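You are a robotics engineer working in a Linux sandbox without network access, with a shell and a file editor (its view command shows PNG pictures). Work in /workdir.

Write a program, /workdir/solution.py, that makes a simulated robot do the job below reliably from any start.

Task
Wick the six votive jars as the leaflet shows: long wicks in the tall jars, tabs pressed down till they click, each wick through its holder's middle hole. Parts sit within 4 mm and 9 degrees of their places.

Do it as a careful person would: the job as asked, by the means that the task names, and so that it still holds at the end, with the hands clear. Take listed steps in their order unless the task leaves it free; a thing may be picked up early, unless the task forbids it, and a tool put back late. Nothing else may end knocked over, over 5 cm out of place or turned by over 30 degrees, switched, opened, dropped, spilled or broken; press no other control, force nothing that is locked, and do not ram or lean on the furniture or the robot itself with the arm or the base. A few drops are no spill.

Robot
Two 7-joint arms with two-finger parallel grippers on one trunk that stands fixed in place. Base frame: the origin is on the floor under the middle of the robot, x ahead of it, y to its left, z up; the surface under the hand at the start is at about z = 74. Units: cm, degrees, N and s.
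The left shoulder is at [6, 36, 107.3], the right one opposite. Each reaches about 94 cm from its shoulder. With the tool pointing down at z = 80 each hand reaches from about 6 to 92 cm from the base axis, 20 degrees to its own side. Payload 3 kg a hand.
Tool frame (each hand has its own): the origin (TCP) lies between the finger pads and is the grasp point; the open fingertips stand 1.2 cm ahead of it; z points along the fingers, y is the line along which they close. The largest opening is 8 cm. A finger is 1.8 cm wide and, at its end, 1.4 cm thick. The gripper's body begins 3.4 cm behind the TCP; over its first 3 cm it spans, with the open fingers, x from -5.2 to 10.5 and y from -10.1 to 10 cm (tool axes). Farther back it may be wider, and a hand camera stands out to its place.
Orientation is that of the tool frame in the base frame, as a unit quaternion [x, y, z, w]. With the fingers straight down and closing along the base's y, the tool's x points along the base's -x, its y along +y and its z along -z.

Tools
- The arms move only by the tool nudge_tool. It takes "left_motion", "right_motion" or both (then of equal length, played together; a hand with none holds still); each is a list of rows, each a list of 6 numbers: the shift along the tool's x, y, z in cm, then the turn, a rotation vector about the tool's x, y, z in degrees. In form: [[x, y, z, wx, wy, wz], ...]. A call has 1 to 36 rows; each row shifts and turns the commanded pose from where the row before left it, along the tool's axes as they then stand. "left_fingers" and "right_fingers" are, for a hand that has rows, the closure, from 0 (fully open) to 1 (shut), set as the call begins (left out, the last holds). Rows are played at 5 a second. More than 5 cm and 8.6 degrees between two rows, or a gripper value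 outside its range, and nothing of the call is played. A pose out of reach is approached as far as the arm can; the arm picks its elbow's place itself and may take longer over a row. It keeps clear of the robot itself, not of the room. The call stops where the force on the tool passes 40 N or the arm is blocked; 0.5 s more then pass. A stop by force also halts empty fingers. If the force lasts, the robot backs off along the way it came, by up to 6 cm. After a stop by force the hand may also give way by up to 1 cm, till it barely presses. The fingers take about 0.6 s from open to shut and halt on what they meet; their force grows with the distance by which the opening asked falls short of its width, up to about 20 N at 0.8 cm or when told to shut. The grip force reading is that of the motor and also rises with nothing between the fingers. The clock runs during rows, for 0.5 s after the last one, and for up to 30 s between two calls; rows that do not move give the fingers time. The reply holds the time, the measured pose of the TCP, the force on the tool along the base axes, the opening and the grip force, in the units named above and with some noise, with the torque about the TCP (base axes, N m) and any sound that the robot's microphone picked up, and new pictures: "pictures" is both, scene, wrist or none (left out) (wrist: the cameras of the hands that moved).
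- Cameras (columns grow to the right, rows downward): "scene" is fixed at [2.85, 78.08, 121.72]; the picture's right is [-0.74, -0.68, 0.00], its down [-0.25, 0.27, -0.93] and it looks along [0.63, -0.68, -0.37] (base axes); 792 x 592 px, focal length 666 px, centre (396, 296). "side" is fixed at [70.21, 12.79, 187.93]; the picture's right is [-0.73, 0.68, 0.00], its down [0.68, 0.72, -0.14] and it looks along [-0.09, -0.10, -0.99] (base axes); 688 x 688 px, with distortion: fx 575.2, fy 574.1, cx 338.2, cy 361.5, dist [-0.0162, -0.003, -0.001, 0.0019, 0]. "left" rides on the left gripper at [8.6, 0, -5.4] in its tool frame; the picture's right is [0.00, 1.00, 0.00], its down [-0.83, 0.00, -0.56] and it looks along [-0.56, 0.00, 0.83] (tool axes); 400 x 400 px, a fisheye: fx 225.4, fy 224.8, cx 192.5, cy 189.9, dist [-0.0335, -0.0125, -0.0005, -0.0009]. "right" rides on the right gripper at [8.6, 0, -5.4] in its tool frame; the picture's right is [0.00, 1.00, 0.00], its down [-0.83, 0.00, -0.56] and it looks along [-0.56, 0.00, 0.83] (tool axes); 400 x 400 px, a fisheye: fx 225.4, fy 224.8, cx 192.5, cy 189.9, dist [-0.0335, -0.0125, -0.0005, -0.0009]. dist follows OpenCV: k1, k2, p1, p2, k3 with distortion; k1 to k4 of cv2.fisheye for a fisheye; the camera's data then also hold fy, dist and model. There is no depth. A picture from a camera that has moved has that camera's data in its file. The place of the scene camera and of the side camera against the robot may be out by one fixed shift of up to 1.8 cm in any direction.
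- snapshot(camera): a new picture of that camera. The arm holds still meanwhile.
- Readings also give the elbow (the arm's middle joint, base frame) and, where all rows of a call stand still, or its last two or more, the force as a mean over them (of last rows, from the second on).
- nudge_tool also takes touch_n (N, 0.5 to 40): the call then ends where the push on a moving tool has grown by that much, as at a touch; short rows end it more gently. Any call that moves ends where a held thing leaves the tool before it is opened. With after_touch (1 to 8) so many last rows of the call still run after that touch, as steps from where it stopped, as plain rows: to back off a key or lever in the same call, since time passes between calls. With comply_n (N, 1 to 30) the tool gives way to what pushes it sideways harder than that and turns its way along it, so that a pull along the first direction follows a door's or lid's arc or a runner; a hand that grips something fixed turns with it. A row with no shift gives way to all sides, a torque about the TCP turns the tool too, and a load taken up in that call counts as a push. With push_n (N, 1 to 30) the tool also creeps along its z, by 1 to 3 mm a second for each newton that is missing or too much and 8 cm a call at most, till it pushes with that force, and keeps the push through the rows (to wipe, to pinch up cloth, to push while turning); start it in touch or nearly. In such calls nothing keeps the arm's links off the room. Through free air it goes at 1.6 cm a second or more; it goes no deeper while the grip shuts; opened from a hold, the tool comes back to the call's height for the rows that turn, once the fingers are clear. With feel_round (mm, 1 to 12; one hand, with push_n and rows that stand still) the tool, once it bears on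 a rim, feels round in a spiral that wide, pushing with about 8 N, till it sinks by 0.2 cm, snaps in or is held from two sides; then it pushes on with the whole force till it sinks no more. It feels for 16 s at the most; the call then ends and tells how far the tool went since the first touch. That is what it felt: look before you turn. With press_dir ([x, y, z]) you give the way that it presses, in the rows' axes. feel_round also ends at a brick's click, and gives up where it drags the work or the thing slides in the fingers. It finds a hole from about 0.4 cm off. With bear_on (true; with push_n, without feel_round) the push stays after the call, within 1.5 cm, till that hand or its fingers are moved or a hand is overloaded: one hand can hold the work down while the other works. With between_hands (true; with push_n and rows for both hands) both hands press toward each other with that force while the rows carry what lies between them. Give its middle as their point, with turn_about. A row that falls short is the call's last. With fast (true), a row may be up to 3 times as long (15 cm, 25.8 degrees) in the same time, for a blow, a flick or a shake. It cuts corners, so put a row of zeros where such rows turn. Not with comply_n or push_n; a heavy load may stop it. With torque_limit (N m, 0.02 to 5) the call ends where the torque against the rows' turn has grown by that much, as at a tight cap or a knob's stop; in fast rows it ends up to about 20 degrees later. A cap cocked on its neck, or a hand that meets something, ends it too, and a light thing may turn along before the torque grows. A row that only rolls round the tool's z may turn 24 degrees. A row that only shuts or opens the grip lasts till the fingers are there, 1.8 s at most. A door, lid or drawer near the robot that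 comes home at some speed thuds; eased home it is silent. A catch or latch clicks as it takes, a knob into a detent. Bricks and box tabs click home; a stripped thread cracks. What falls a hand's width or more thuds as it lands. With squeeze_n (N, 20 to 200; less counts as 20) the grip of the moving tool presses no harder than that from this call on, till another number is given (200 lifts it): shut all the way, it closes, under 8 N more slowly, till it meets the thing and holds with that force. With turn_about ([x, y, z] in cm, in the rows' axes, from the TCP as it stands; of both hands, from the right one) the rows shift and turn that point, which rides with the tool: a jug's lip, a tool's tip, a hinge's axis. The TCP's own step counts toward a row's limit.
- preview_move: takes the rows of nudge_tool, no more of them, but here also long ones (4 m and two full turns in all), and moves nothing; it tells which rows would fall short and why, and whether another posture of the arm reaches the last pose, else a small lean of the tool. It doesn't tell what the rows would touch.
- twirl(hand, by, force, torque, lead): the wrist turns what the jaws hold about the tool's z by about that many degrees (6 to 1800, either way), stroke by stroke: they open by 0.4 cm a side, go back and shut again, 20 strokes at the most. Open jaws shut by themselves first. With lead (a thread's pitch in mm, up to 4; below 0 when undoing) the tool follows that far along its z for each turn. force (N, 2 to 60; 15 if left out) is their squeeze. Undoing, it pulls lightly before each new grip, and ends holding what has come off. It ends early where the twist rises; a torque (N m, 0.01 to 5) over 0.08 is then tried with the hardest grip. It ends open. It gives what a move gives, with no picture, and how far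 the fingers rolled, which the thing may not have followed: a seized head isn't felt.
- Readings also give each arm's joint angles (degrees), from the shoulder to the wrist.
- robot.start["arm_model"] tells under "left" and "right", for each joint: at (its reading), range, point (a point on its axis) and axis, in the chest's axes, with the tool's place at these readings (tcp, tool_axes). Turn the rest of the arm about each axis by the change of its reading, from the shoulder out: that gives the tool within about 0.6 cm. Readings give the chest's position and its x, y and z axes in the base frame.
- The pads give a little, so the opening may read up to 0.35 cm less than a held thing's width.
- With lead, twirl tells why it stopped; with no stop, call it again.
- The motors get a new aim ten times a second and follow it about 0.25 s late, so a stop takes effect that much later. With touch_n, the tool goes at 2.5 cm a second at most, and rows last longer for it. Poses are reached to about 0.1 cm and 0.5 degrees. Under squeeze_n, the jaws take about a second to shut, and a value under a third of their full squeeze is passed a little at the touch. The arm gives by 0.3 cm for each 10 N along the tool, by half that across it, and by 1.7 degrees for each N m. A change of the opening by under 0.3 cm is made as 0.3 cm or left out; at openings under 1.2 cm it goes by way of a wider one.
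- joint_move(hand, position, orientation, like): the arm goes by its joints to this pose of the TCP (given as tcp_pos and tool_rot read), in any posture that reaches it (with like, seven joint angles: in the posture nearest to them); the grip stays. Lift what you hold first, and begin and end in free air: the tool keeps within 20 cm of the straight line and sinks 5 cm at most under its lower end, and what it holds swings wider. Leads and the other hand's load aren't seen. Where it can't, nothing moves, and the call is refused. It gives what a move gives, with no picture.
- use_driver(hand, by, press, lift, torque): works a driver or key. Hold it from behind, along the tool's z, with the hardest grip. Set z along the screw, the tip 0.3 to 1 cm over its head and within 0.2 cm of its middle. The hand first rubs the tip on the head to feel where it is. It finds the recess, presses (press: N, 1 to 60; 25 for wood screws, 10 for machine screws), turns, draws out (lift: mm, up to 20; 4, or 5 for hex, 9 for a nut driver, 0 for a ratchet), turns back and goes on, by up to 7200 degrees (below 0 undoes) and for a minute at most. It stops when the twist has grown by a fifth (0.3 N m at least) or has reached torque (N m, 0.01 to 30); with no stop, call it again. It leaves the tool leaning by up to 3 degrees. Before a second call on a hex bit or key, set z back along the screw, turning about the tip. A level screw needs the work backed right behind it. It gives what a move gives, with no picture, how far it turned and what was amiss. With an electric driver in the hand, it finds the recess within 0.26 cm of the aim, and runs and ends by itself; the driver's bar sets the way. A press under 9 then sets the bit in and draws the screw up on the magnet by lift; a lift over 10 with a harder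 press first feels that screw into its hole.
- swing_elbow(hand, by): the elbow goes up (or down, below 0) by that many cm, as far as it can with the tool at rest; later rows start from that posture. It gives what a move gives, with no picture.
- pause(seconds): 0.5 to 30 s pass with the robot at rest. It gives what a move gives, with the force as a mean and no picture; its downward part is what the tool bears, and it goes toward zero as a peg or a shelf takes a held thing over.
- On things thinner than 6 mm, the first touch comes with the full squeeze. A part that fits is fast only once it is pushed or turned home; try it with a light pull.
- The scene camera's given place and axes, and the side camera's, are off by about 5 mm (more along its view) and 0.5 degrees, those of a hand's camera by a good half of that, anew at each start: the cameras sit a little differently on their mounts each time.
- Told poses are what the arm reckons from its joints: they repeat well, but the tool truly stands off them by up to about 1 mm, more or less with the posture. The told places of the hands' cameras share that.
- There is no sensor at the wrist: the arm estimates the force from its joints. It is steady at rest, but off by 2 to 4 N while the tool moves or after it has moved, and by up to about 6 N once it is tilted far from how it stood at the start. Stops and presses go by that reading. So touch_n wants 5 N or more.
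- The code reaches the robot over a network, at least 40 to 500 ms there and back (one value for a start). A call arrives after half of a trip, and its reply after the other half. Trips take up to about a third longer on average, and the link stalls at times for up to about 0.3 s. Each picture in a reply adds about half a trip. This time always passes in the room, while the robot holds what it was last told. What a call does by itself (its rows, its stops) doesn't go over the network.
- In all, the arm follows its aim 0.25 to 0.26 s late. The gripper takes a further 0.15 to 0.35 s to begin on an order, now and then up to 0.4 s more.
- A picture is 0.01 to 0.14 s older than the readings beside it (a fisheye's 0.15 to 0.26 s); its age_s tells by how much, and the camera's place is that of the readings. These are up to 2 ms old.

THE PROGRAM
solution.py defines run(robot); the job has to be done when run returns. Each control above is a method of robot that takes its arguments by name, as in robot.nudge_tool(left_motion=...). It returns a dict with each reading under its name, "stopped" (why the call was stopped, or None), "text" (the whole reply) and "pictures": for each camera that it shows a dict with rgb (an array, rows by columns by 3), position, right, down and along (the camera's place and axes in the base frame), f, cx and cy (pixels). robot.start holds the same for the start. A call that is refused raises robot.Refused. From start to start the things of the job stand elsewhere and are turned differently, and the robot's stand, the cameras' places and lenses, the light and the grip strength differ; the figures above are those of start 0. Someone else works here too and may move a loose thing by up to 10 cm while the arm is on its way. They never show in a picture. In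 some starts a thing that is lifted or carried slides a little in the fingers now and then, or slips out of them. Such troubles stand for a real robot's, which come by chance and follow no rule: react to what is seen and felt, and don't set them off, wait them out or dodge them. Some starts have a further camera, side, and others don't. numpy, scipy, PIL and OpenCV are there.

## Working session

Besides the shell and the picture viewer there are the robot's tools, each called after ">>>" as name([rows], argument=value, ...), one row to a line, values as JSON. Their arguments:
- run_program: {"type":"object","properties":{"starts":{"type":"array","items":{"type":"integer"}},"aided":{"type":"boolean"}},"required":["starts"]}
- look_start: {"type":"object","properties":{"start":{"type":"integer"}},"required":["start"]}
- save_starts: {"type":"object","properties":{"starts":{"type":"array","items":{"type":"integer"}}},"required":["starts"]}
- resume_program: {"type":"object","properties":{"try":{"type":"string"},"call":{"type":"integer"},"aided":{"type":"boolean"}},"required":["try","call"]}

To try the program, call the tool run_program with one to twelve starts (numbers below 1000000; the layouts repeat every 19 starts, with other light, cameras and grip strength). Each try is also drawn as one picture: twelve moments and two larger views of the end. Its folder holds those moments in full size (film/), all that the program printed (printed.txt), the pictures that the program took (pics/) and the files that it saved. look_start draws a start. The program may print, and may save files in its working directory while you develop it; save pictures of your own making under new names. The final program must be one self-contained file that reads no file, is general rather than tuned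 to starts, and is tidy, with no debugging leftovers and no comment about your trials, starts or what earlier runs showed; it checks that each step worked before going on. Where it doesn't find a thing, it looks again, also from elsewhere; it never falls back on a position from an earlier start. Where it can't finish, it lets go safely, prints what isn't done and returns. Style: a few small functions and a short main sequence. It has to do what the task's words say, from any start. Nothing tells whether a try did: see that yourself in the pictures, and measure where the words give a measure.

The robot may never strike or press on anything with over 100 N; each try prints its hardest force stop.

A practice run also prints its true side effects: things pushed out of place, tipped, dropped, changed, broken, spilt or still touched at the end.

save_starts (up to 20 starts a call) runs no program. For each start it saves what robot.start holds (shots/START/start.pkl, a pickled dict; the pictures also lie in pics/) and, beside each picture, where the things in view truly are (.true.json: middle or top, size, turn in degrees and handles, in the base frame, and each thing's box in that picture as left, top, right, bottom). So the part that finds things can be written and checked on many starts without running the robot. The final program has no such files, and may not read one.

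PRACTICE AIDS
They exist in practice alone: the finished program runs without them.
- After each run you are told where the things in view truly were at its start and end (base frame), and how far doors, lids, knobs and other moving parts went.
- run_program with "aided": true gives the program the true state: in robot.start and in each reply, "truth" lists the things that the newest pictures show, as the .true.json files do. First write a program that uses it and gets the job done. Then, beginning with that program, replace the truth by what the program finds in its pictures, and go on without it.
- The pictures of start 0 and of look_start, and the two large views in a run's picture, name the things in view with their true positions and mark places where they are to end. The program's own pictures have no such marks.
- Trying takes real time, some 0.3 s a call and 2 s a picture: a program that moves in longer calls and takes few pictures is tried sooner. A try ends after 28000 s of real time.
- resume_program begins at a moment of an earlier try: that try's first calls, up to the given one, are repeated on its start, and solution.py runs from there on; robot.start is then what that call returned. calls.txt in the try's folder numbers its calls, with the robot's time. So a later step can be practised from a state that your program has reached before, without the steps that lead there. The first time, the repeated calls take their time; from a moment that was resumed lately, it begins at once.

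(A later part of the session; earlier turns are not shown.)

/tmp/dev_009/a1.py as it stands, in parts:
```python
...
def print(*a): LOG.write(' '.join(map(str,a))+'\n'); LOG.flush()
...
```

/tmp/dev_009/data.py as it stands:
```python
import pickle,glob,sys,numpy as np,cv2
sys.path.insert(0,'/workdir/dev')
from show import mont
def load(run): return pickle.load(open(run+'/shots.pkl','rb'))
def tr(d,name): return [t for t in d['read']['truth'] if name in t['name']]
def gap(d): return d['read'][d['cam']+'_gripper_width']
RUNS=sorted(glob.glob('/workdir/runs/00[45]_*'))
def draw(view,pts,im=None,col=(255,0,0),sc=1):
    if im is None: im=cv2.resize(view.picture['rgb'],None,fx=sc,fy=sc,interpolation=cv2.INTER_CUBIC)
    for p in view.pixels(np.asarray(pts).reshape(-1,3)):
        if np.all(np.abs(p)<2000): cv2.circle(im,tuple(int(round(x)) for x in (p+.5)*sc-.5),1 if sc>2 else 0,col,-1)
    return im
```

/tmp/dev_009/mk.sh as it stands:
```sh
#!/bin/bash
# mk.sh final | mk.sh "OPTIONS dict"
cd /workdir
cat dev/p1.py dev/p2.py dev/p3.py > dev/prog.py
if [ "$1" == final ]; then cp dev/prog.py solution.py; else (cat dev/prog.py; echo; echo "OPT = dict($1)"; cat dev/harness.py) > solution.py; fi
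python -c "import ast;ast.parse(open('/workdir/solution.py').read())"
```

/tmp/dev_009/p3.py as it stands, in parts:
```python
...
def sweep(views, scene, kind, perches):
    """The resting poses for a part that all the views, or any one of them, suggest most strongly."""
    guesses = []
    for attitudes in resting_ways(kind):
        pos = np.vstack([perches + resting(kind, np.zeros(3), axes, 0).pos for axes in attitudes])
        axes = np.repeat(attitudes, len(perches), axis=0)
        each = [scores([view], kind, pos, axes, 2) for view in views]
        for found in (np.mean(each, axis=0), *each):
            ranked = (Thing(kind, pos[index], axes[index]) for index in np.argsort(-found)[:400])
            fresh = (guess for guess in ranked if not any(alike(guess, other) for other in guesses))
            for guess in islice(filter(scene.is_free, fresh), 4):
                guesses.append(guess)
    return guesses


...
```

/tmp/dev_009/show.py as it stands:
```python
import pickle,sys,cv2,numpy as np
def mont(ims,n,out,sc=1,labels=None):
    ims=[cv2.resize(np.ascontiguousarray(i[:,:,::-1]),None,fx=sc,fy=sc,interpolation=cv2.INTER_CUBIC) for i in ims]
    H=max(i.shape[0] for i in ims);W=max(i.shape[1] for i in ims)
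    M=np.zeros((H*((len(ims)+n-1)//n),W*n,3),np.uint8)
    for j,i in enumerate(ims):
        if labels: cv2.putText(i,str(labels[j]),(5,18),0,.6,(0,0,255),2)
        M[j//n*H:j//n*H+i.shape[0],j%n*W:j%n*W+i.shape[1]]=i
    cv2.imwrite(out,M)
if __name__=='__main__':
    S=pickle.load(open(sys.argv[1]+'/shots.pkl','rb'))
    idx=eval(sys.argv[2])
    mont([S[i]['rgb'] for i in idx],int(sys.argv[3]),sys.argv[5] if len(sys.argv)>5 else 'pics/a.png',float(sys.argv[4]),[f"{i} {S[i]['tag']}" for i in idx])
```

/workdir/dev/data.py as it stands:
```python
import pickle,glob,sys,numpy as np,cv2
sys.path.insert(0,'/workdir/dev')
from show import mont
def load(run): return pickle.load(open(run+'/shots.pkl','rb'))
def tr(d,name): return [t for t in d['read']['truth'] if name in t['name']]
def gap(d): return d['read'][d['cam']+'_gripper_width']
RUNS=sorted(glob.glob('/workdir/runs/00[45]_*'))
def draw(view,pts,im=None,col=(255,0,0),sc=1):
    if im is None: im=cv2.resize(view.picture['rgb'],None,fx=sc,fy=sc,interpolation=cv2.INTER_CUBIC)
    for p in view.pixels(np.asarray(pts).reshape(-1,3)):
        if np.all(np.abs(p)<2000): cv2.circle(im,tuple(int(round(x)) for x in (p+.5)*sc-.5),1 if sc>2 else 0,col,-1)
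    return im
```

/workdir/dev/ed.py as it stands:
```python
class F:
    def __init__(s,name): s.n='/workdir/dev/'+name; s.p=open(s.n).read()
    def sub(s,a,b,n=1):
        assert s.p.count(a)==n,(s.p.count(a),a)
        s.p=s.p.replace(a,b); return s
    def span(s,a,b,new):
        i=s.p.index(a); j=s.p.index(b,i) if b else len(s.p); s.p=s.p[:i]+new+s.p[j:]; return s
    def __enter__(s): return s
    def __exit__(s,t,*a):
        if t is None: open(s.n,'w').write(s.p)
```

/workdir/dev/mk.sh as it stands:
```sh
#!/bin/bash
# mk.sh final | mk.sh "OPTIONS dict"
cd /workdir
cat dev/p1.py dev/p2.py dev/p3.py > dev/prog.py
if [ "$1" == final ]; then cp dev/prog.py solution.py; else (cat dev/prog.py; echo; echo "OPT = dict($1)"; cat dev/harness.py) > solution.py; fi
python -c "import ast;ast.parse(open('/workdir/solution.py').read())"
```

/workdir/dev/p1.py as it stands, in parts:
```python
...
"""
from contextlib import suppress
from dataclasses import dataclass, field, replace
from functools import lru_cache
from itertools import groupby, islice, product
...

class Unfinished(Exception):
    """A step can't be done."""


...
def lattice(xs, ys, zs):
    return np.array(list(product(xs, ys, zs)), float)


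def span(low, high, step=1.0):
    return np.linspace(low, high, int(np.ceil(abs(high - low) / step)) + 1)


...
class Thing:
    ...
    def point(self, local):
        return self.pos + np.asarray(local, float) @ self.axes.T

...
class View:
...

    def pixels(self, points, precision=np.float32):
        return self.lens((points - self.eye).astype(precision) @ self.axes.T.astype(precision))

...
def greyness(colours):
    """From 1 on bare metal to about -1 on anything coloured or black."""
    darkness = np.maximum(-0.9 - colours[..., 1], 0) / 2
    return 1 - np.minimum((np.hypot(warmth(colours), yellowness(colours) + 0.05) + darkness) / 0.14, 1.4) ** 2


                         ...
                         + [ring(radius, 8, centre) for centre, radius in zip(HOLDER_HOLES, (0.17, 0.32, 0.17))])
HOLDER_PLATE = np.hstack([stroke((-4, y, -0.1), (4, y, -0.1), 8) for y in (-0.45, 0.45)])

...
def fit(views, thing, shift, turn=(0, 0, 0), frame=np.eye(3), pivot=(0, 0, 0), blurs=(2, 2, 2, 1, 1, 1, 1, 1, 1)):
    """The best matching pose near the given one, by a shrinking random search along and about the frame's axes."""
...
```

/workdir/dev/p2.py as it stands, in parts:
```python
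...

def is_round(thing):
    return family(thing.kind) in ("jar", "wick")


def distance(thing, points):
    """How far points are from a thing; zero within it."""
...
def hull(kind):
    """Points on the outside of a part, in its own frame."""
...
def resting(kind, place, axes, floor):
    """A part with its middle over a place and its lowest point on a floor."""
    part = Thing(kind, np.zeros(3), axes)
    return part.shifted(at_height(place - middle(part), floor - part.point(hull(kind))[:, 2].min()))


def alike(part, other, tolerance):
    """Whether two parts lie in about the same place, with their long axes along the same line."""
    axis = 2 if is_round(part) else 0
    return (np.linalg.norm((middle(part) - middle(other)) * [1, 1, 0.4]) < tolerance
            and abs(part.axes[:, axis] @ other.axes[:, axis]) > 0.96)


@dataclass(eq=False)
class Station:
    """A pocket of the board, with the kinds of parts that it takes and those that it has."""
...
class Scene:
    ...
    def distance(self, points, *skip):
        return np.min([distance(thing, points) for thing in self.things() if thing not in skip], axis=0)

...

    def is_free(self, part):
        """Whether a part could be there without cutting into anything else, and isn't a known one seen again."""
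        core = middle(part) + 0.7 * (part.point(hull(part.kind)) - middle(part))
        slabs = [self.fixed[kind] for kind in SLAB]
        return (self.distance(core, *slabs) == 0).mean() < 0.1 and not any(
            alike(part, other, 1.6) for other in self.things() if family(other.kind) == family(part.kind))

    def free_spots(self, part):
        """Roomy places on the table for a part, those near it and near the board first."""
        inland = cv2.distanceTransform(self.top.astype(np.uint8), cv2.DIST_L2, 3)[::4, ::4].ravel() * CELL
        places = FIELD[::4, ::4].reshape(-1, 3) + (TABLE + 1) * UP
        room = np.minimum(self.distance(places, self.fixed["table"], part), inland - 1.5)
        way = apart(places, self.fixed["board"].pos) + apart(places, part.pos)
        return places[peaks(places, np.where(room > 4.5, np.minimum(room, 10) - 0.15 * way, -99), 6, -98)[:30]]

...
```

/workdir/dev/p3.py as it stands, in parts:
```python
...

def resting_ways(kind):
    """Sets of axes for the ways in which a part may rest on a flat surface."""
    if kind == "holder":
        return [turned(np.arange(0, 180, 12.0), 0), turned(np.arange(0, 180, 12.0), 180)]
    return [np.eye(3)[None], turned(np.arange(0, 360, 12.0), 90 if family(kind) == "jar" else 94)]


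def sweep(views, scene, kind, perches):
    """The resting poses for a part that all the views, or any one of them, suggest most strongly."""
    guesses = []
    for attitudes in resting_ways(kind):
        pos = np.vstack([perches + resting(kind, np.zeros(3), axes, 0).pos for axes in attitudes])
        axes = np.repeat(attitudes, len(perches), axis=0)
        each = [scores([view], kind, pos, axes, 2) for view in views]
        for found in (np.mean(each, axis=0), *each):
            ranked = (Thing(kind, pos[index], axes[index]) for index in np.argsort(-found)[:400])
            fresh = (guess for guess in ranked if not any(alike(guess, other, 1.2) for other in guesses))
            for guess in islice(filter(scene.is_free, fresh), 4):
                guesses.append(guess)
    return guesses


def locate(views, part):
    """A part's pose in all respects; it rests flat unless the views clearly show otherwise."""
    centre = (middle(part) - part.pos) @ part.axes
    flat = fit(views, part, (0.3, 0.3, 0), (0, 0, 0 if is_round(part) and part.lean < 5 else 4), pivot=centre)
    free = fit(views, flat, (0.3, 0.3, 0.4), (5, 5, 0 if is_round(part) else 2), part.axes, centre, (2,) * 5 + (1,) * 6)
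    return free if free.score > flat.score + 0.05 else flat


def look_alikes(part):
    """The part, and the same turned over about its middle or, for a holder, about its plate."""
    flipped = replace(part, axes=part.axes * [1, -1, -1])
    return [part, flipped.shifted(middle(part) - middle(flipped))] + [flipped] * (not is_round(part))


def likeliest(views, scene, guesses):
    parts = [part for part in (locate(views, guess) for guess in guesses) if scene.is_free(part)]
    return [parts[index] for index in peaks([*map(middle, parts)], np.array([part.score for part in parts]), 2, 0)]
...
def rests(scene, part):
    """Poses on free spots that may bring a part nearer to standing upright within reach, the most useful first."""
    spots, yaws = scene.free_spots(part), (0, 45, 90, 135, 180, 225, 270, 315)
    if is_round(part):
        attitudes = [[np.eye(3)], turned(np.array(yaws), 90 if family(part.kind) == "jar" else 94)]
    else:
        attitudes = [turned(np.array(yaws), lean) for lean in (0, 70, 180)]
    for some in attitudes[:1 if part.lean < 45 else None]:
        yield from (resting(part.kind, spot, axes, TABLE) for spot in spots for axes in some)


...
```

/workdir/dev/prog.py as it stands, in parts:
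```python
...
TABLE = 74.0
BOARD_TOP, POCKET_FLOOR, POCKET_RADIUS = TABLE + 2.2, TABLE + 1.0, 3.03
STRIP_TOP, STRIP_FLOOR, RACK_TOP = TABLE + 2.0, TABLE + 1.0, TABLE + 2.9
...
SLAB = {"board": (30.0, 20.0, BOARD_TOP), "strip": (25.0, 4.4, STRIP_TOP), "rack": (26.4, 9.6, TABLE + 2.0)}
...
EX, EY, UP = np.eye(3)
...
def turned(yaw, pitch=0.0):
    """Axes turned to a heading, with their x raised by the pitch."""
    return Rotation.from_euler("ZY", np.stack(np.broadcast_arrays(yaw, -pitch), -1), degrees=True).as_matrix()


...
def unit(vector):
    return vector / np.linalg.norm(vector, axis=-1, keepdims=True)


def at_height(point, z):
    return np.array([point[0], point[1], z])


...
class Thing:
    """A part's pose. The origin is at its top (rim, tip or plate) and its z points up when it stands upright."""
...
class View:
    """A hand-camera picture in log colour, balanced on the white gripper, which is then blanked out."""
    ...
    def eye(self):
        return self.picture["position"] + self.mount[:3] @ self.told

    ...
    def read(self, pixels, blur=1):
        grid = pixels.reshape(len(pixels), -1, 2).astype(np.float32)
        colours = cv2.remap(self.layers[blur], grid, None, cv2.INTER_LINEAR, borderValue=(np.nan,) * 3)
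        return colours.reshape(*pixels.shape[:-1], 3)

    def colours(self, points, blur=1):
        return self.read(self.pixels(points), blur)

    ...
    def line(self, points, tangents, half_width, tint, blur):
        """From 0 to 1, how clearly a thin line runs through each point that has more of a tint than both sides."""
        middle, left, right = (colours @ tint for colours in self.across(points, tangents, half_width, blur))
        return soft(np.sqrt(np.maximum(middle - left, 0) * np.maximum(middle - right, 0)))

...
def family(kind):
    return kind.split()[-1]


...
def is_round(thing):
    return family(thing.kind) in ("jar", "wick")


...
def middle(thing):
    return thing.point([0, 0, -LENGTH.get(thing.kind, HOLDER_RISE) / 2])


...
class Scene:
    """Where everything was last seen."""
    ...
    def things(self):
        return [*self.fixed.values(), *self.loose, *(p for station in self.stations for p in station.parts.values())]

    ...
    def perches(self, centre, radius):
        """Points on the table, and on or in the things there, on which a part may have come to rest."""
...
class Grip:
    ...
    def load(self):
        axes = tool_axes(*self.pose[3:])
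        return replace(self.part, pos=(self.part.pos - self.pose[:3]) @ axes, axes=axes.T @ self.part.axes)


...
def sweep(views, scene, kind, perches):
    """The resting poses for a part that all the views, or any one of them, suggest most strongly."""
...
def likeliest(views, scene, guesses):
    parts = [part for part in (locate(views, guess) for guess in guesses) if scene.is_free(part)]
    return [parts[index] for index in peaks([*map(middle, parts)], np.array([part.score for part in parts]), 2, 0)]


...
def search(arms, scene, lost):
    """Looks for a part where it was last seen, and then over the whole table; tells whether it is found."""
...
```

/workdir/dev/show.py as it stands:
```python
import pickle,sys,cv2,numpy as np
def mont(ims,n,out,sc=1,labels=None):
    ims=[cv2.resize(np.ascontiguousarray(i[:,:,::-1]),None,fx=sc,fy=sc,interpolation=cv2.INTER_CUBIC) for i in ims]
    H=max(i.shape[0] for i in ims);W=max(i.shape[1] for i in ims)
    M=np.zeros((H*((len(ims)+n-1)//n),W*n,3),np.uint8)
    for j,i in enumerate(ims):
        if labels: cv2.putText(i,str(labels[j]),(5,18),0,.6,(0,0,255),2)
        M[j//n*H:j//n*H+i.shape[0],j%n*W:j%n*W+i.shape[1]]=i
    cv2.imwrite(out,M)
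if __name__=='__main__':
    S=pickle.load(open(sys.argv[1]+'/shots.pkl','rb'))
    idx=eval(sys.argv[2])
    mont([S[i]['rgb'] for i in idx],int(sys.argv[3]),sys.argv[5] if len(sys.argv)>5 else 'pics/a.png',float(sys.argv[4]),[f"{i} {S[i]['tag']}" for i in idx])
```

View /workdir/pics/a.png

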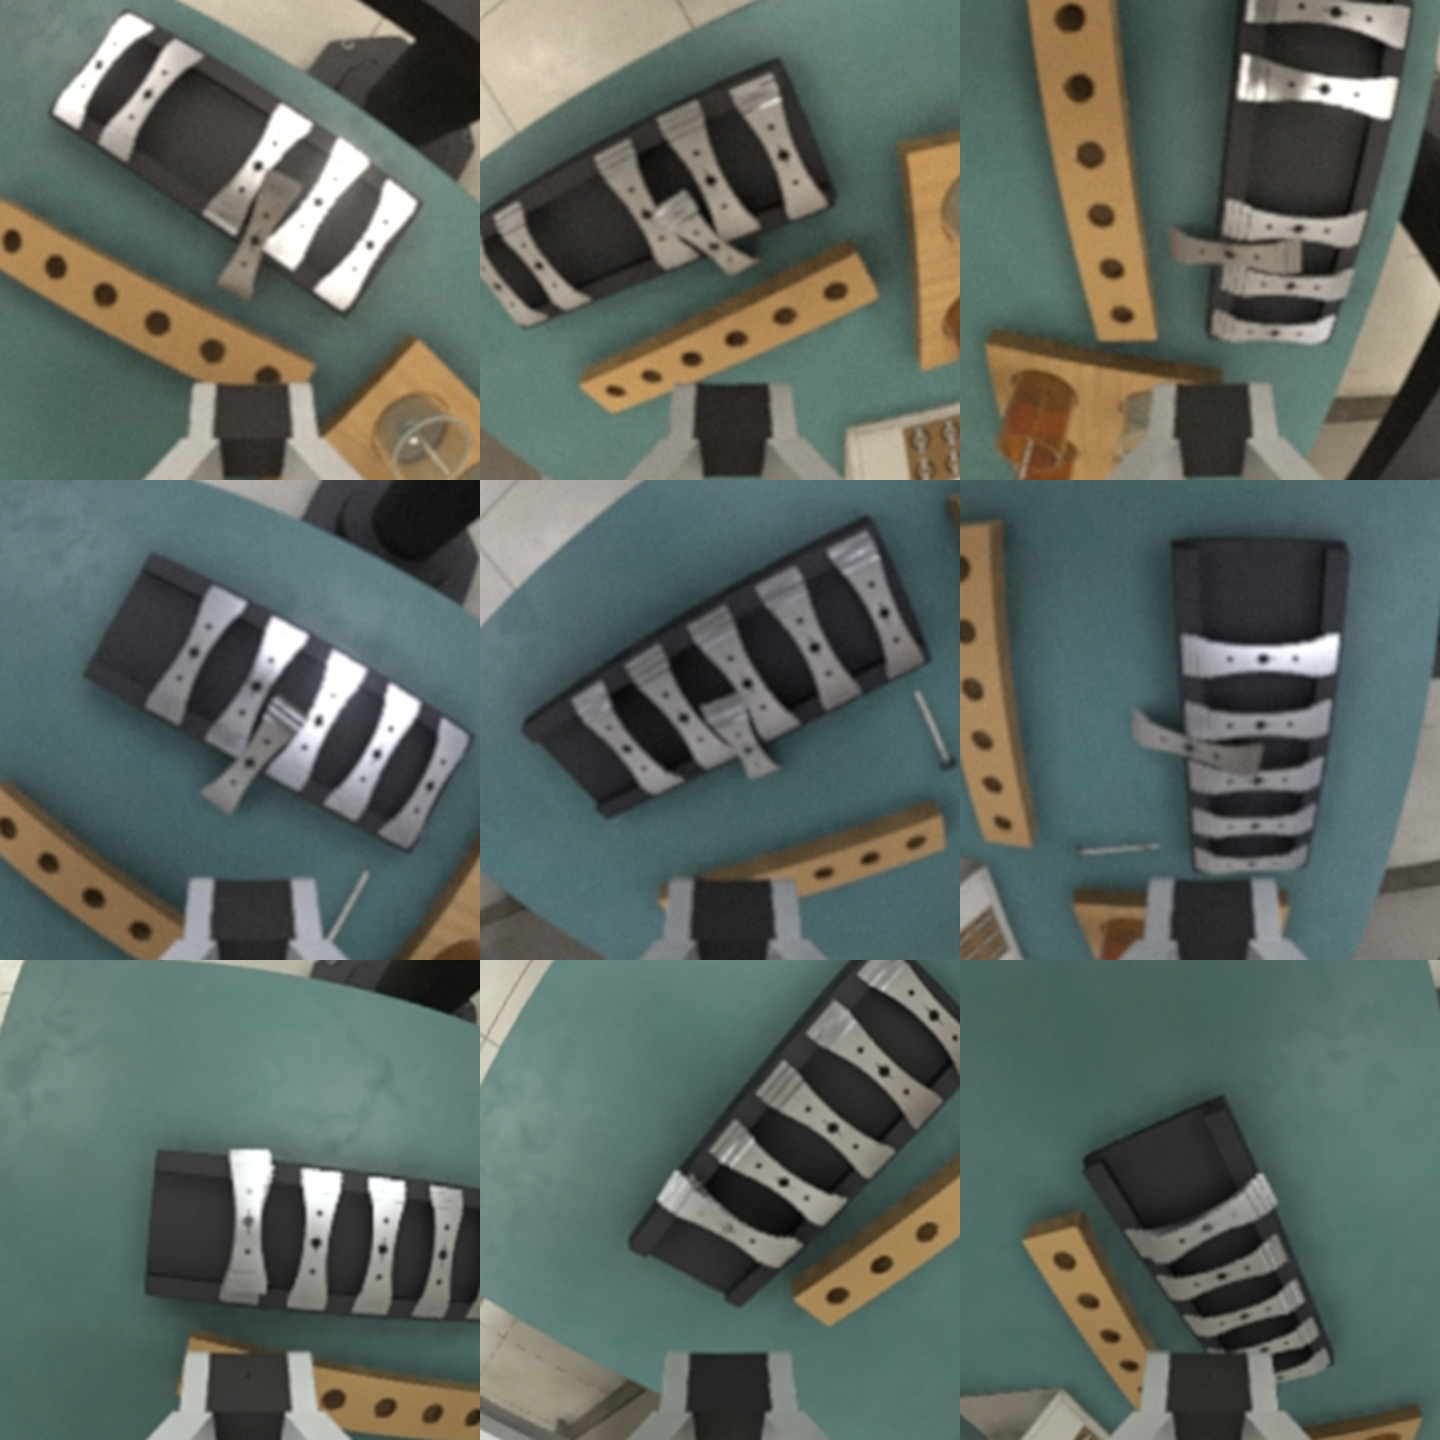

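```bash
cd /workdir; cat > dev/mkcases.py <<'E'
import sys,glob,re; sys.path.insert(0,'dev')
from data import *
C=[]
for r in sorted(glob.glob('runs/01[1-9]_*')):
    S=load(r); L=open(r+'/log.txt').read().split('\n')
    fresh=[int(re.search(r'#(\d+)',l)[1]) for l in L if 'slipped out' in l]
    for c in fresh:
        D=[d for d in S if d['scene'] and d['scene']['id']==c]
        first=[d for d in D[:3] if 'examine' not in d['tag']]
        if first: C.append(dict(name=r[5:]+f'#{c}',views=[{k:v for k,v in d.items() if k!='scene'} for d in first],scene=first[0]['scene'],
                                close=[{k:v for k,v in d.items() if k!='scene'} for d in D[len(first):len(first)+3] if 'examine' in d['tag']]))
pickle.dump(C,open('/tmp/cases.pkl','wb')); print(len(C))
E
python dev/mkcases.py; cat > dev/t_search.py <<'E'
import sys,glob,re,time; sys.path.insert(0,'dev')
from data import *
from prog import *
np.set_printoptions(precision=1,suppress=True)
def scene_of(c):
    sc=Scene(); d=c['scene']; sc.fixed={k:Thing(*v) for k,v in d['fixed'].items()}; sc.loose=[Thing(*p) for p in d['parts']]; sc.top=d['top']
    return sc,Thing(*d['lost'])
NAME={"tall jar":"tall","short jar":"short votive","long wick":"long","holder":"holder"}
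def truth_of(c,sc,lost):
    T=[t for t in c['views'][0]['read']['truth'] if NAME.get(lost.kind,'?') in t['name']]
    K=[middle(p) for p in sc.loose if p.kind==lost.kind]
    return max(T,key=lambda t:min([np.linalg.norm(k-t['centre']) for k in K],default=0)) if T else None
def show(p,t):
    return f"s{p.score:.2f} l{p.lean:.0f} "+(f"e{np.linalg.norm(middle(p)-t['centre']):.1f}/{middle(p)[2]-t['centre'][2]:.1f}" if t else str(middle(p)))
if __name__=='__main__':
  C=[c for c in pickle.load(open('/tmp/cases.pkl','rb')) if sys.argv[1] in c['scene']['lost'][0]]
  for c in C[int(sys.argv[2])::2]:
    sc,lost=scene_of(c); t=truth_of(c,sc,lost); t0=time.process_time()
    V=[View(d,d['mount'],d['gap']) for d in c['views']]
    g=sweep(V,sc,lost.kind,sc.perches(at_height(middle(lost),BOARD_TOP),17)); t1=time.process_time()
    P=likeliest(V,sc,g)
    print(c['name'][9:].ljust(8),t and (t['centre'][2],t['tilt']),f'{t1-t0:.0f}+{time.process_time()-t1:.0f}s',' | '.join(show(p,t) for p in P[:3]),flush=True)
E
cat > dev/ts.sh <<'E'
cd /workdir; export OMP_NUM_THREADS=1; python dev/t_search.py $1 0 > /tmp/s0 2>&1 & python dev/t_search.py $1 1 > /tmp/s1 2>&1; wait; cat /tmp/s0 /tmp/s1 | sort
E
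bash dev/ts.sh holder
```

```text
55
16#490   (76.5, 0) 6+8s s0.81 l0 e0.1/-0.0 | s0.52 l180 e7.7/0.9 | s0.51 l0 e3.1/0.9
19#855   (74.5, 0) 6+7s s0.67 l0 e0.1/-0.0 | s0.49 l179 e11.5/0.4 | s0.46 l13 e16.2/1.4
20#420   (75.7, 3) 5+6s s0.73 l3 e0.0/0.0 | s0.53 l0 e3.7/1.7 | s0.50 l0 e2.6/0.8
21#343   (76.5, 0) 5+7s s0.75 l0 e0.1/-0.0 | s0.52 l180 e9.2/0.9 | s0.51 l172 e12.7/-1.8
21#406   (75.7, 0) 6+7s s0.78 l1 e0.1/-0.0 | s0.49 l180 e2.5/-1.2 | s0.49 l7 e3.7/0.2
22#300   (76.5, 0) 6+7s s0.75 l0 e0.1/-0.0 | s0.49 l180 e7.9/0.9 | s0.49 l0 e4.6/-0.0
22#385   (76.5, 0) 6+7s s0.77 l1 e0.2/-0.2 | s0.49 l8 e5.2/-1.0 | s0.47 l8 e5.3/-1.2
24#836   (76.8, 5) 7+7s s0.51 l180 e8.8/0.6 | s0.51 l180 e14.0/0.6 | s0.50 l0 e4.4/0.6
24#937   (75.4, 163) 7+7s s0.63 l180 e10.3/2.0 | s0.52 l180 e15.3/2.0 | s0.51 l0 e13.5/-1.0
25#338   (76.0, 21) 7+7s s0.51 l0 e12.2/1.4 | s0.49 l0 e4.6/1.4 | s0.49 l180 e4.6/1.4
27#474   (74.5, 180) 8+7s s0.57 l180 e18.2/2.9 | s0.57 l0 e0.2/-0.0 | s0.54 l180 e17.1/2.9
27#514   (75.6, 2) 6+7s s0.78 l2 e0.1/-0.0 | s0.55 l180 e15.1/1.8 | s0.51 l0 e3.2/1.8
27#558   (74.5, 0) 6+7s s0.71 l0 e0.1/-0.0 | s0.53 l11 e14.0/0.9 | s0.51 l0 e9.6/2.9
28#454   (75.7, 0) 6+7s s0.76 l2 e0.1/-0.0 | s0.58 l169 e2.1/1.2 | s0.47 l5 e15.3/-0.3
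30#628   (76.0, 20) 7+7s s0.53 l180 e4.5/1.4 | s0.51 l0 e7.9/1.4 | s0.49 l180 e9.9/1.4
```

```bash
cd /workdir/dev; cat > e23.py <<'E'
from ed import F
with F('p1.py') as f:
    f.sub('''from contextlib import suppress
''','''from contextlib import suppress
from copy import copy
''')
    f.sub('''class Unfinished(Exception):''','''class Miss(Setback):
    """A pose wasn't reached, or was of no use."""


class Unfinished(Exception):''')
    f.sub('''    def pixels(self, points, precision=np.float32):''','''    def without(self, solids):
        """The same view with some convex solids, each given by its corners, blanked out."""
        mask = np.zeros(self.picture["rgb"].shape[:2], np.uint8)
        for corners in solids:
            cv2.fillConvexPoly(mask, cv2.convexHull(self.pixels(corners).round().astype(np.int32)), 1)
        view = copy(self)
        view.layers = {blur: np.where(mask[..., None], np.nan, layer) for blur, layer in self.layers.items()}
        return view

    def pixels(self, points, precision=np.float32):''')
with F('p3.py') as f:
    f.span('def locate','def look_alikes','''def locate(views, part):
    """A part's pose in all respects; it rests flat unless the views clearly show otherwise."""
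    centre = (middle(part) - part.pos) @ part.axes
    flat = fit(views, part, (0.3, 0.3, 0), (0, 0, 0 if is_round(part) and part.lean < 5 else 4), pivot=centre)
    free = fit(views, part, (0.4, 0.4, 0.5), (6, 8, 0 if is_round(part) else 4), part.axes, centre, (2,) * 7 + (1,) * 6)
    differs = abs(free.lean - flat.lean) > 4 or abs(middle(free) - middle(flat))[2] > 0.4
    return free if differs and free.score > flat.score + 0.05 else flat


def unexplained(views, scene, kind):
    """The views without the holders that are known, whose outlines are easily taken for that of another."""
    known = [part for part in scene.things() if part.kind == kind == "holder"]
    return [view.without([part.point(piece) for part in known for piece in HOLDER_PIECES]) for view in views]


''')
with F('p1.py') as f:
    f.sub('''HOLDER_PLATE =''','''HOLDER_PIECES = [np.vstack([lattice([0], (-0.8, 0.8), [0]), lattice([2.8 * end], (-1.1, 1.1), [0]),
                            lattice([4.5 * end], (-1.3, 1.3), [-0.8])]) for end in (1, -1)]
HOLDER_PLATE =''')
E
python e23.py; ./mk.sh final; cd ..; sed -i 's/    g=sweep(V/    V=unexplained(V,sc,lost.kind)\n    g=sweep(V/' dev/t_search.py; bash dev/ts.sh holder
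```

```text
16#490   (76.5, 0) 5+7s s0.81 l0 e0.1/-0.0 | s0.51 l11 e4.5/-0.8 | s0.47 l173 e3.9/-0.6
19#855   (74.5, 0) 6+8s s0.67 l0 e0.1/-0.0 | s0.48 l3 e11.3/0.1 | s0.47 l14 e16.2/1.2
20#420   (75.7, 3) 5+8s s0.73 l3 e0.0/0.0 | s0.55 l4 e2.2/0.4 | s0.45 l180 e6.0/0.8
21#343   (76.5, 0) 5+8s s0.75 l0 e0.1/-0.0 | s0.48 l10 e4.1/-0.9 | s0.46 l15 e14.2/-1.1
21#406   (75.7, 0) 6+8s s0.78 l1 e0.1/-0.0 | s0.50 l6 e2.4/0.0 | s0.44 l180 e4.6/0.8
22#300   (76.5, 0) 5+8s s0.75 l0 e0.1/-0.0 | s0.51 l11 e5.2/-1.2 | s0.51 l11 e5.1/-0.8
22#385   (76.5, 0) 5+8s s0.77 l0 e0.2/-0.0 | s0.49 l14 e5.1/-0.8 | s0.46 l9 e5.4/-1.2
24#836   (76.8, 5) 6+8s s0.50 l14 e3.8/-1.3 | s0.47 l8 e4.2/-1.3 | s0.41 l166 e1.3/0.9
24#937   (75.4, 163) 6+8s s0.56 l16 e12.2/1.6 | s0.55 l160 e14.8/2.2 | s0.50 l0 e13.5/-1.0
25#338   (76.0, 21) 6+8s s0.50 l16 e11.1/-0.6 | s0.48 l159 e9.0/-0.2 | s0.42 l168 e3.9/2.1
27#474   (74.5, 180) 7+8s s0.64 l180 e0.2/-0.0 | s0.48 l9 e15.7/0.7 | s0.45 l180 e3.5/-0.0
27#514   (75.6, 2) 6+8s s0.78 l2 e0.1/-0.1 | s0.54 l143 e3.2/1.9 | s0.53 l180 e2.4/0.9
27#558   (74.5, 0) 6+8s s0.71 l0 e0.1/-0.0 | s0.50 l16 e15.0/0.8 | s0.50 l14 e14.0/0.8
28#454   (75.7, 0) 5+8s s0.76 l2 e0.1/-0.0 | s0.58 l168 e2.2/1.3 | s0.45 l11 e14.7/0.1
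30#628   (76.0, 20) 7+8s s0.50 l15 e9.0/-0.7 | s0.49 l19 e8.4/-0.7 | s0.48 l176 e11.6/-0.3
```

```bash
cd /workdir; cat > dev/t_grey.py <<'E'
import sys; sys.path.insert(0,'dev')
from t_search import *
np.set_printoptions(precision=2)
for c in [c for c in pickle.load(open('/tmp/cases.pkl','rb')) if c['scene']['lost'][0]=='holder']:
    sc,lost=scene_of(c); t=truth_of(c,sc,lost); V=[View(d,d['mount'],d['gap']) for d in c['views']]
    H=[p for p in sc.loose if p.kind=='holder']; rack=sc.fixed['rack']
    h=np.concatenate([v.colours(p.point(HOLDER_PLATE[0])[None]).reshape(-1,3) for v in V for p in H]+[np.full((1,3),np.nan)])
    pts=rack.point(lattice(span(-12,12),span(-4.4,4.4,.8),[0]))
    r=np.concatenate([v.colours(pts[None]).reshape(-1,3) for v in unexplained(V,sc,'holder')])
    o=np.concatenate([v.colours((t['centre']+np.array([0,0,.2])+lattice((-1,1),(-.35,.35),[0])@turned(t['yaw']).T)[None]).reshape(-1,3) for v in V])
    print(c['name'][9:].ljust(8),'holders',np.nanpercentile(h[:,1],[3,15,50]),'rack',np.nanpercentile(r[:,1],[20,50,75]),'lost',np.nanmedian(o[:,1].reshape(-1,4),axis=1))
E
python dev/t_grey.py 2>/dev/null
```

```text
16#490   holders [-0.62 -0.34 -0.11] rack [-1.16 -0.98 -0.77] lost [-0.18  0.14  0.02]
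19#855   holders [-0.27 -0.12  0.08] rack [-0.89 -0.77 -0.69] lost [-0.01  0.06 -0.07]
20#420   holders [-0.3  -0.19 -0.  ] rack [-0.97 -0.82 -0.74] lost [-0.02  0.12  0.01]
21#343   holders [-0.32 -0.24 -0.04] rack [-1.13 -0.9  -0.69] lost [ 0.05  0.53 -0.01]
21#406   holders [-0.33 -0.24 -0.1 ] rack [-1.   -0.91 -0.82] lost [ 0.   -0.06  0.01]
22#300   holders [-0.32 -0.24 -0.07] rack [-1.09 -0.85 -0.66] lost [-0.06  0.51 -0.17]
22#385   holders [-0.4  -0.31 -0.17] rack [-1.03 -0.9  -0.63] lost [ 0.03  0.48 -0.1 ]
24#836   holders [-0.42 -0.28 -0.1 ] rack [-1.19 -1.03 -0.9 ] lost [ 0.03  0.08 -0.09]
24#937   holders [-1.38 -1.15 -0.46] rack [-1.14 -0.99 -0.79] lost [-0.34 -0.2    nan]
25#338   holders [-0.24 -0.07  0.08] rack [-1.09 -0.93 -0.82] lost [-0.36 -0.   -0.31]
27#474   holders [-0.35 -0.19 -0.03] rack [-1.11 -0.94 -0.81] lost [-0.18  0.22 -0.44]
27#514   holders [-0.43 -0.33 -0.16] rack [-1.08 -0.91 -0.75] lost [ 0.08  0.56 -0.14]
27#558   holders [-0.44 -0.28 -0.02] rack [-1.02 -0.84 -0.73] lost [-0.14 -0.05 -0.12]
28#454   holders [-0.43 -0.27 -0.11] rack [-1.18 -1.   -0.82] lost [ 0.    0.39 -0.11]
30#628   holders [-0.23 -0.14 -0.  ] rack [-1.07 -0.92 -0.82] lost [-0.24 -0.   -0.19]
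```

```bash
cd /workdir/dev; python - <<'E'
from ed import F
with F('p1.py') as f:
    f.sub('darkness = np.maximum(-0.9 - colours[..., 1], 0) / 2','darkness = np.maximum(-0.45 - colours[..., 1], 0) / 2')
E
./mk.sh final; bash ts.sh holder
```

```text
16#490   (76.5, 0) 8+10s s0.81 l0 e0.1/-0.0 | s0.43 l23 e5.0/-1.3 | s0.39 l158 e4.7/-1.4
19#855   (74.5, 0) 7+11s s0.67 l0 e0.1/-0.0 | s0.33 l0 e4.3/-0.0 | s0.32 l180 e5.1/2.0
20#420   (75.7, 3) 6+9s s0.73 l3 e0.0/-0.0 | s0.53 l23 e2.5/1.6 | s0.40 l180 e4.6/1.7
21#343   (76.5, 0) 7+8s s0.75 l0 e0.1/-0.0 | s0.42 l180 e2.7/-0.0 | s0.40 l15 e5.0/-1.0
21#406   (75.7, 0) 5+7s s0.78 l1 e0.1/-0.0 | s0.38 l173 e2.7/0.3 | s0.35 l180 e2.7/-1.2
22#300   (76.5, 0) 5+7s s0.75 l0 e0.1/-0.0 | s0.42 l9 e5.0/-0.8 | s0.39 l22 e5.0/-1.2
22#385   (76.5, 0) 5+7s s0.77 l0 e0.2/-0.0 | s0.36 l146 e5.4/-0.9 | s0.33 l167 e2.4/-0.2
24#836   (76.8, 5) 6+7s s0.35 l11 e3.8/-1.2 | s0.26 l38 e15.8/-0.9 | s0.23 l180 e3.8/0.6
24#937   (75.4, 163) 6+8s s0.59 l43 e9.4/1.3 | s0.49 l17 e12.1/1.4 | s0.47 l0 e1.0/-1.0
25#338   (76.0, 21) 6+8s s0.44 l169 e0.8/-0.7 | s0.36 l0 e2.8/1.4 | s0.29 l180 e5.4/1.4
27#474   (74.5, 180) 6+8s s0.66 l176 e0.3/0.2 | s0.42 l0 e2.9/-0.0 | s0.37 l168 e2.4/0.8
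27#514   (75.6, 2) 6+7s s0.78 l2 e0.1/-0.0 | s0.56 l124 e3.5/2.2 | s0.47 l143 e2.8/2.3
27#558   (74.5, 0) 6+8s s0.71 l0 e0.1/-0.0 | s0.47 l149 e17.7/8.7 | s0.46 l169 e2.0/0.7
28#454   (75.7, 0) 5+8s s0.76 l2 e0.1/-0.0 | s0.44 l22 e2.3/0.5 | s0.43 l180 e2.0/-1.2
30#628   (76.0, 20) 6+8s s0.61 l20 e0.3/-0.2 | s0.35 l0 e4.8/1.4 | s0.35 l180 e3.2/1.4
```

```bash
cd /workdir; python - <<'E'
s=open('dev/t_search.py').read()
s=s.replace("""    print(c['name']""","""    W=unexplained([View(d,d['mount'],d['gap']) for d in c['close']],sc,lost.kind)
    Q=[likeliest(W,sc,look_alikes(p))[:1] for p in P[:2]] if W else []
    print(c['name']""").replace("for p in P[:3]),flush","for p in P[:2]),'==>',' | '.join(show(q[0],t) for q in Q if q),flush")
open('dev/t_search.py','w').write(s)
E
bash dev/ts.sh holder; bash dev/ts.sh wick;  bash dev/ts.sh jar
```

```text
16#490   (76.5, 0) 5+9s s0.81 l0 e0.1/-0.0 | s0.43 l23 e5.0/-1.3 ==> s0.83 l0 e0.2/-0.0 | s0.37 l23 e5.0/-1.3
19#855   (74.5, 0) 6+9s s0.67 l0 e0.1/-0.0 | s0.33 l0 e4.3/-0.0 ==> s0.78 l0 e0.1/-0.0 | s0.36 l0 e4.1/-0.0
20#420   (75.7, 3) 5+9s s0.73 l3 e0.0/-0.0 | s0.53 l22 e2.5/1.4 ==> s0.80 l3 e0.0/-0.0 | s0.46 l158 e2.2/1.4
21#343   (76.5, 0) 5+9s s0.75 l0 e0.1/-0.0 | s0.42 l180 e2.8/-0.0 ==> s0.81 l0 e0.1/-0.0 | s0.51 l8 e1.7/0.0
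21#406   (75.7, 0) 5+9s s0.78 l1 e0.1/-0.0 | s0.35 l180 e2.7/-1.2 ==> s0.82 l1 e0.2/-0.0 | s0.82 l1 e0.2/0.0
22#300   (76.5, 0) 5+9s s0.75 l0 e0.1/-0.0 | s0.42 l10 e5.0/-0.8 ==> s0.82 l0 e0.1/-0.0 | s0.40 l29 e5.1/-1.4
22#385   (76.5, 0) 5+9s s0.77 l0 e0.2/-0.0 | s0.33 l165 e2.4/-0.2 ==> s0.81 l0 e0.2/-0.0 | s0.46 l30 e1.6/-0.3
24#836   (76.8, 5) 6+9s s0.31 l12 e4.2/0.5 | s0.24 l27 e14.9/-0.3 ==> s0.29 l129 e15.6/-0.0
24#937   (75.4, 163) 5+9s s0.57 l45 e10.3/1.9 | s0.48 l13 e12.1/1.4 ==> s0.69 l72 e9.7/1.5 | s0.33 l167 e12.0/1.4
25#338   (76.0, 21) 5+9s s0.60 l20 e0.1/0.0 | s0.36 l0 e2.8/1.4 ==> s0.53 l160 e0.9/0.9 | s0.35 l180 e2.7/1.4
27#474   (74.5, 180) 6+9s s0.67 l174 e0.3/0.2 | s0.46 l151 e2.4/1.3 ==> s0.71 l174 e0.3/0.2 | s0.50 l171 e1.9/0.3
27#514   (75.6, 2) 6+8s s0.78 l2 e0.1/-0.1 | s0.53 l21 e2.4/2.0 ==> s0.82 l2 e0.1/-0.1 | s0.58 l146 e2.0/1.9
27#558   (74.5, 0) 5+9s s0.71 l0 e0.1/-0.0 | s0.42 l0 e2.0/-0.0 ==> s0.75 l0 e0.1/-0.0 | s0.47 l0 e1.7/-0.0
28#454   (75.7, 0) 5+9s s0.76 l2 e0.1/-0.0 | s0.44 l180 e2.0/-1.2 ==> s0.80 l2 e0.1/-0.0 | s0.73 l7 e0.1/-0.1
30#628   (76.0, 20) 6+9s s0.49 l32 e1.6/1.0 | s0.43 l0 e1.9/-1.5 ==> s0.55 l147 e0.7/0.7 | s0.51 l164 e0.7/-0.6
16#174   (79.7, 0) 2+4s s0.70 l0 e1.1/1.0 | s0.46 l18 e3.9/1.1 ==> s0.66 l1 e0.2/0.2
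16#210   (75.5, 108) 2+4s s0.62 l107 e0.5/0.4 | s0.47 l4 e6.2/5.8 ==> s0.67 l107 e0.4/0.4 | s0.39 l13 e6.2/5.8
16#326   (75.7, 110) 2+4s s0.60 l69 e0.2/0.1 | s0.51 l10 e21.7/4.3 ==> s0.68 l111 e0.2/0.1 | s0.55 l149 e22.5/5.0
16#402   None 2+4s s0.66 l2 [ 61.7 -25.4  78.8] | s0.51 l22 [ 61.2 -17.1  79.5] ==> s0.65 l2 [ 61.6 -25.5  78.8]
16#438   None 2+4s s0.62 l3 [ 62.1 -21.4  78.7] | s0.41 l6 [ 61.4 -25.3  79.9] ==> s0.59 l3 [ 62.1 -21.4  78.7] | s0.25 l6 [ 61.3 -25.3  79.9]
19#257   (75.6, 109) 2+4s s0.67 l108 e0.1/0.1 | s0.51 l112 e2.4/0.9 ==> s0.72 l108 e0.1/0.1 | s0.55 l112 e2.0/0.9
19#531   (75.7, 110) 2+4s s0.67 l109 e0.2/-0.0 | s0.63 l94 e13.0/-1.3 ==> s0.65 l109 e0.2/-0.0 | s0.67 l94 e13.0/-1.3
20#164   (79.7, 0) 2+4s s0.65 l1 e1.1/1.1 | s0.49 l16 e7.0/1.5 ==> s0.63 l1 e0.3/0.3 | s0.45 l16 e7.1/1.5
20#217   (74.4, 94) 2+4s s0.61 l94 e0.1/0.0 | s0.51 l31 e19.7/12.6 ==> s0.66 l94 e0.1/0.0 | s0.21 l6 e18.8/11.9
20#239   (74.4, 94) 2+4s s0.62 l94 e0.1/0.0 | s0.37 l9 e13.0/6.7 ==> s0.67 l94 e0.1/0.0 | s0.32 l9 e13.2/6.7
21#161   (80.9, 0) 2+4s s0.50 l0 e0.2/-0.2 | s0.45 l3 e2.5/-1.7 ==> s0.57 l1 e0.4/0.3 | s0.38 l15 e2.0/-1.3
21#231   None 3+4s s0.53 l0 [ 54.  -14.8  77.5] | s0.40 l16 [ 57.1 -17.   79.7] ==> s0.55 l0 [ 53.9 -14.8  77.5]
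23#223   None 3+4s s0.61 l1 [ 78.5 -31.8  78.9] | s0.44 l105 [ 81.  -22.   75.7] ==> s0.66 l1 [ 78.6 -31.8  78.9] | s0.42 l105 [ 80.5 -21.7  75.7]
23#260   None 3+4s s0.68 l1 [ 78.7 -27.7  78.8] | s0.39 l108 [ 63.8 -25.9  77.3] ==> s0.64 l1 [ 78.8 -27.7  78.8] | s0.40 l124 [ 63.4 -26.3  78.1]
24#621   (75.5, 108) 2+4s s0.60 l107 e0.3/0.2 | s0.50 l6 e5.0/4.9 ==> s0.65 l107 e0.3/0.2 | s0.39 l9 e4.7/4.3
24#794   None 2+4s s0.59 l0 [63.4 -3.7 77.5] | s0.50 l19 [66.9  7.9 78.6] ==> s0.63 l0 [63.4 -3.6 77.5] | s0.25 l34 [67.1  8.2 77.8]
25#238   (79.7, 0) 3+4s s0.56 l0 e1.1/1.0 | s0.35 l15 e6.9/1.1 ==> s0.65 l0 e0.3/0.2 | s0.37 l2 e7.9/0.9
26#228   (76.3, 90) 2+4s s0.62 l94 e0.4/0.1 | s0.44 l21 e13.1/4.4 ==> s0.68 l89 e0.3/0.2 | s0.40 l21 e13.1/4.4
26#264   (80.9, 0) 2+5s s0.63 l1 e0.3/0.3 | s0.49 l17 e8.8/-1.1 ==> s0.64 l1 e0.3/0.3 | s0.37 l169 e9.3/-0.5
26#404   None 2+4s s0.66 l114 [ 66.1 -24.5  75.7] | s0.45 l105 [ 68.1 -25.   76.5] ==> s0.70 l114 [ 66.2 -24.6  75.7] | s0.56 l120 [ 67.3 -24.9  76.6]
27#221   (80.9, 0) 3+5s s0.59 l1 e0.3/0.3 | s0.38 l94 e9.3/-6.5 ==> s0.61 l1 e0.3/0.3 | s0.21 l94 e9.4/-6.5
27#273   None 2+4s s0.61 l0 [ 59.6 -26.4  78.5] | s0.40 l2 [ 48.2 -14.9  80.7] ==> s0.60 l0 [ 59.5 -26.3  78.5] | s0.31 l18 [ 48.1 -14.3  80.4]
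27#329   None 3+4s s0.65 l94 [ 55.7 -13.9  74.5] | s0.47 l94 [ 52.  -12.6  74.5] ==> s0.69 l94 [ 55.8 -13.9  74.5] | s0.44 l94 [ 51.9 -12.7  74.5]
28#214   (80.9, 0) 2+4s s0.36 l11 e15.3/0.1 | s0.33 l11 e14.8/-0.4 ==> s0.40 l7 e15.7/-0.4 | s0.34 l24 e14.9/-0.7
28#296   None 2+4s s0.61 l1 [ 74.5 -15.   78.8] | s0.37 l114 [ 75.5 -12.7  75.3] ==> s0.62 l1 [ 74.5 -15.1  78.8] | s0.24 l114 [ 75.8 -12.4  75.3]
30#199   (74.4, 94) 2+4s s0.57 l94 e0.1/0.0 | s0.51 l94 e2.4/0.0 ==> s0.60 l94 e0.1/0.0 | s0.56 l89 e2.2/0.2
30#252   (74.4, 94) 3+5s s0.54 l94 e1.0/0.0 | s0.52 l90 e2.1/0.1 ==> s0.56 l94 e1.1/0.0 | s0.54 l90 e2.2/0.1
30#308   (79.7, 0) 2+4s s0.59 l1 e1.5/1.5 | s0.43 l25 e2.5/0.5 ==> s0.58 l1 e0.4/0.4 | s0.33 l25 e2.4/0.5
30#376   None 3+4s s0.55 l94 [ 63.7 -11.3  74.5] | s0.39 l95 [ 66.1 -11.3  74.9] ==> s0.64 l94 [ 63.  -11.3  74.5] | s0.45 l95 [ 65.6 -11.4  74.9]
19#198   (76.7, 0) 5+6s s0.56 l0 e0.1/0.0 | s0.23 l67 e3.2/0.1 ==> s0.71 l0 e0.1/0.0 | s0.33 l36 e1.9/-0.4
19#72    (76.9, 90) 4+6s s0.34 l90 e0.4/0.0 | s0.19 l90 e3.1/0.0 ==> s0.35 l90 e0.2/0.0 | s0.19 l90 e3.1/0.0
25#105   (77.9, 0) 5+6s s0.60 l0 e0.1/-0.0 | s0.21 l94 e15.8/0.7 ==> s0.75 l0 e0.1/-0.0 | s0.18 l86 e16.2/0.7
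25#166   (76.7, 0) 5+6s s0.63 l0 e0.1/0.0 | s0.24 l90 e13.7/0.2 ==> s0.69 l0 e0.1/0.0 | s0.27 l90 e13.7/0.2
26#131   (76.7, 0) 4+6s s0.66 l0 e0.1/0.0 | s0.28 l58 e17.4/2.2 ==> s0.71 l0 e0.1/0.0 | s0.25 l49 e17.7/1.5
26#169   (76.7, 0) 4+7s s0.62 l0 e0.2/0.0 | s0.26 l67 e3.8/-0.3 ==> s0.71 l0 e0.2/0.0 | s0.24 l67 e3.9/-0.3
26#58    (77.9, 0) 4+6s s0.62 l0 e0.2/-0.0 | s0.22 l10 e10.6/1.4 ==> s0.77 l0 e0.2/-0.0 | s0.09 l170 e10.9/1.4
27#93    (77.9, 0) 4+7s s0.51 l0 e0.2/-0.0 | s0.20 l90 e16.5/-1.0 ==> s0.75 l0 e0.2/-0.0 | s0.20 l90 e16.5/-1.0
28#91    (78.7, 25) 5+7s s0.57 l23 e0.2/-0.2 | s0.21 l70 e18.2/0.6 ==> s0.59 l23 e0.2/-0.2 | s0.22 l45 e18.7/0.4
30#159   (76.7, 0) 5+6s s0.63 l0 e0.1/0.0 | s0.24 l65 e3.2/-0.0 ==> s0.71 l0 e0.1/0.0 | s0.12 l115 e3.3/-0.0
30#88    (77.9, 0) 5+7s s0.61 l0 e0.1/-0.0 | s0.12 l90 e16.3/-1.0 ==> s0.77 l0 e0.1/-0.0 | s0.14 l111 e16.3/-1.0
```

```bash
cd /workdir/dev; cat > e24.py <<'E'
from ed import F
with F('p2.py') as f:
    f.span('    def is_free(self, part):','    def free_spots','''    def is_free(self, part):
        """Whether a part could lie there, borne by something and cutting into nothing, and isn't one known."""
        points, leaflet = part.point(hull(part.kind)), self.fixed["leaflet"]
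        core = middle(part) + 0.7 * (points - middle(part))
        cut = self.distance(core, *(self.fixed[kind] for kind in SLAB)) == 0
        return cut.mean() < 0.1 and self.distance(points, leaflet).min() < 0.7 and not any(
            alike(part, other) for other in self.things() if family(other.kind) == family(part.kind))

''')
    f.span('def alike','@dataclass(eq=False)\nclass Station','''def settled(part):
    """The part lying flat on a floor, if it nearly does."""
    hinge = unit(np.cross(UP, part.axes[:, 2]) + 1e-9 * EX)
    for lean, floor in product(RESTING_LEANS[family(part.kind)], (TABLE, STRIP_FLOOR, STRIP_TOP, BOARD_TOP)):
        axes = Rotation.from_rotvec(hinge * (lean - part.lean), degrees=True).as_matrix() @ part.axes
        rest = resting(part.kind, middle(part), axes, floor)
        if abs(lean - part.lean) < 7 and abs(middle(rest) - middle(part))[2] < 0.4:
            return replace(rest, score=part.score)
    return part


def alike(part, other):
    """Whether two parts lie in about the same place, with their long axes along the same line."""
    axis, tolerance = 2 if is_round(part) else 0, 0.9 if family(part.kind) == "wick" else 1.5
    return (np.linalg.norm((middle(part) - middle(other)) * [1, 1, 0.4]) < tolerance
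            and abs(part.axes[:, axis] @ other.axes[:, axis]) > 0.96)


''')
    f.sub('''

def is_round(thing):''','''RESTING_LEANS = {"jar": (0, 90), "wick": (0, 94), "holder": (0, 180)}


def is_round(thing):''')
with F('p3.py') as f:
    f.span('def resting_ways','def sweep','''def resting_ways(kind):
    """Sets of axes for the ways in which a part may rest on a flat surface."""
    upright, fallen = RESTING_LEANS[family(kind)]
    if kind == "holder":
        return [turned(np.arange(0, 180, 12.0), lean) for lean in (upright, fallen)]
    return [np.eye(3)[None], turned(np.arange(0, 360, 12.0), fallen)]


''')
    f.sub('alike(guess, other, 1.2)','alike(guess, other)')
    f.span('def locate','def unexplained','''def locate(views, part):
    """A part's pose in all respects, from a guess at it."""
    centre, spin = (middle(part) - part.pos) @ part.axes, 0 if is_round(part) else 4
    flat = fit(views, part, (0.3, 0.3, 0), (0, 0, 4 if part.lean > 5 else spin), pivot=centre)
    free = fit(views, part, (0.4, 0.4, 0.6), (6, 9, spin), part.axes, centre, (2,) * 6 + (1,) * 3)
    best = max(flat, free, key=lambda guess: guess.score)
    return settled(fit(views, best, (0.15, 0.15, 0.3), (2, 3, spin / 2), best.axes, centre, (1,) * 6))


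''')
    f.sub('turned(np.array(yaws), 90 if family(part.kind) == "jar" else 94)]','turned(np.array(yaws), RESTING_LEANS[family(part.kind)][1])]')
E
python e24.py; ./mk.sh final; bash ts.sh "" | sed -E 's/ [0-9]+\+[0-9]+s//; s/ +/ /g'
```

```text
 ~~~~~~~~^^^
 ~~~~~~~~^^^
 for c in C[int(sys.argv[2])::2]:
 for c in C[int(sys.argv[2])::2]:
 File "/workdir/dev/t_search.py", line 17, in <module>
 File "/workdir/dev/t_search.py", line 17, in <module>
IndexError: list index out of range
IndexError: list index out of range
Traceback (most recent call last):
Traceback (most recent call last):
```

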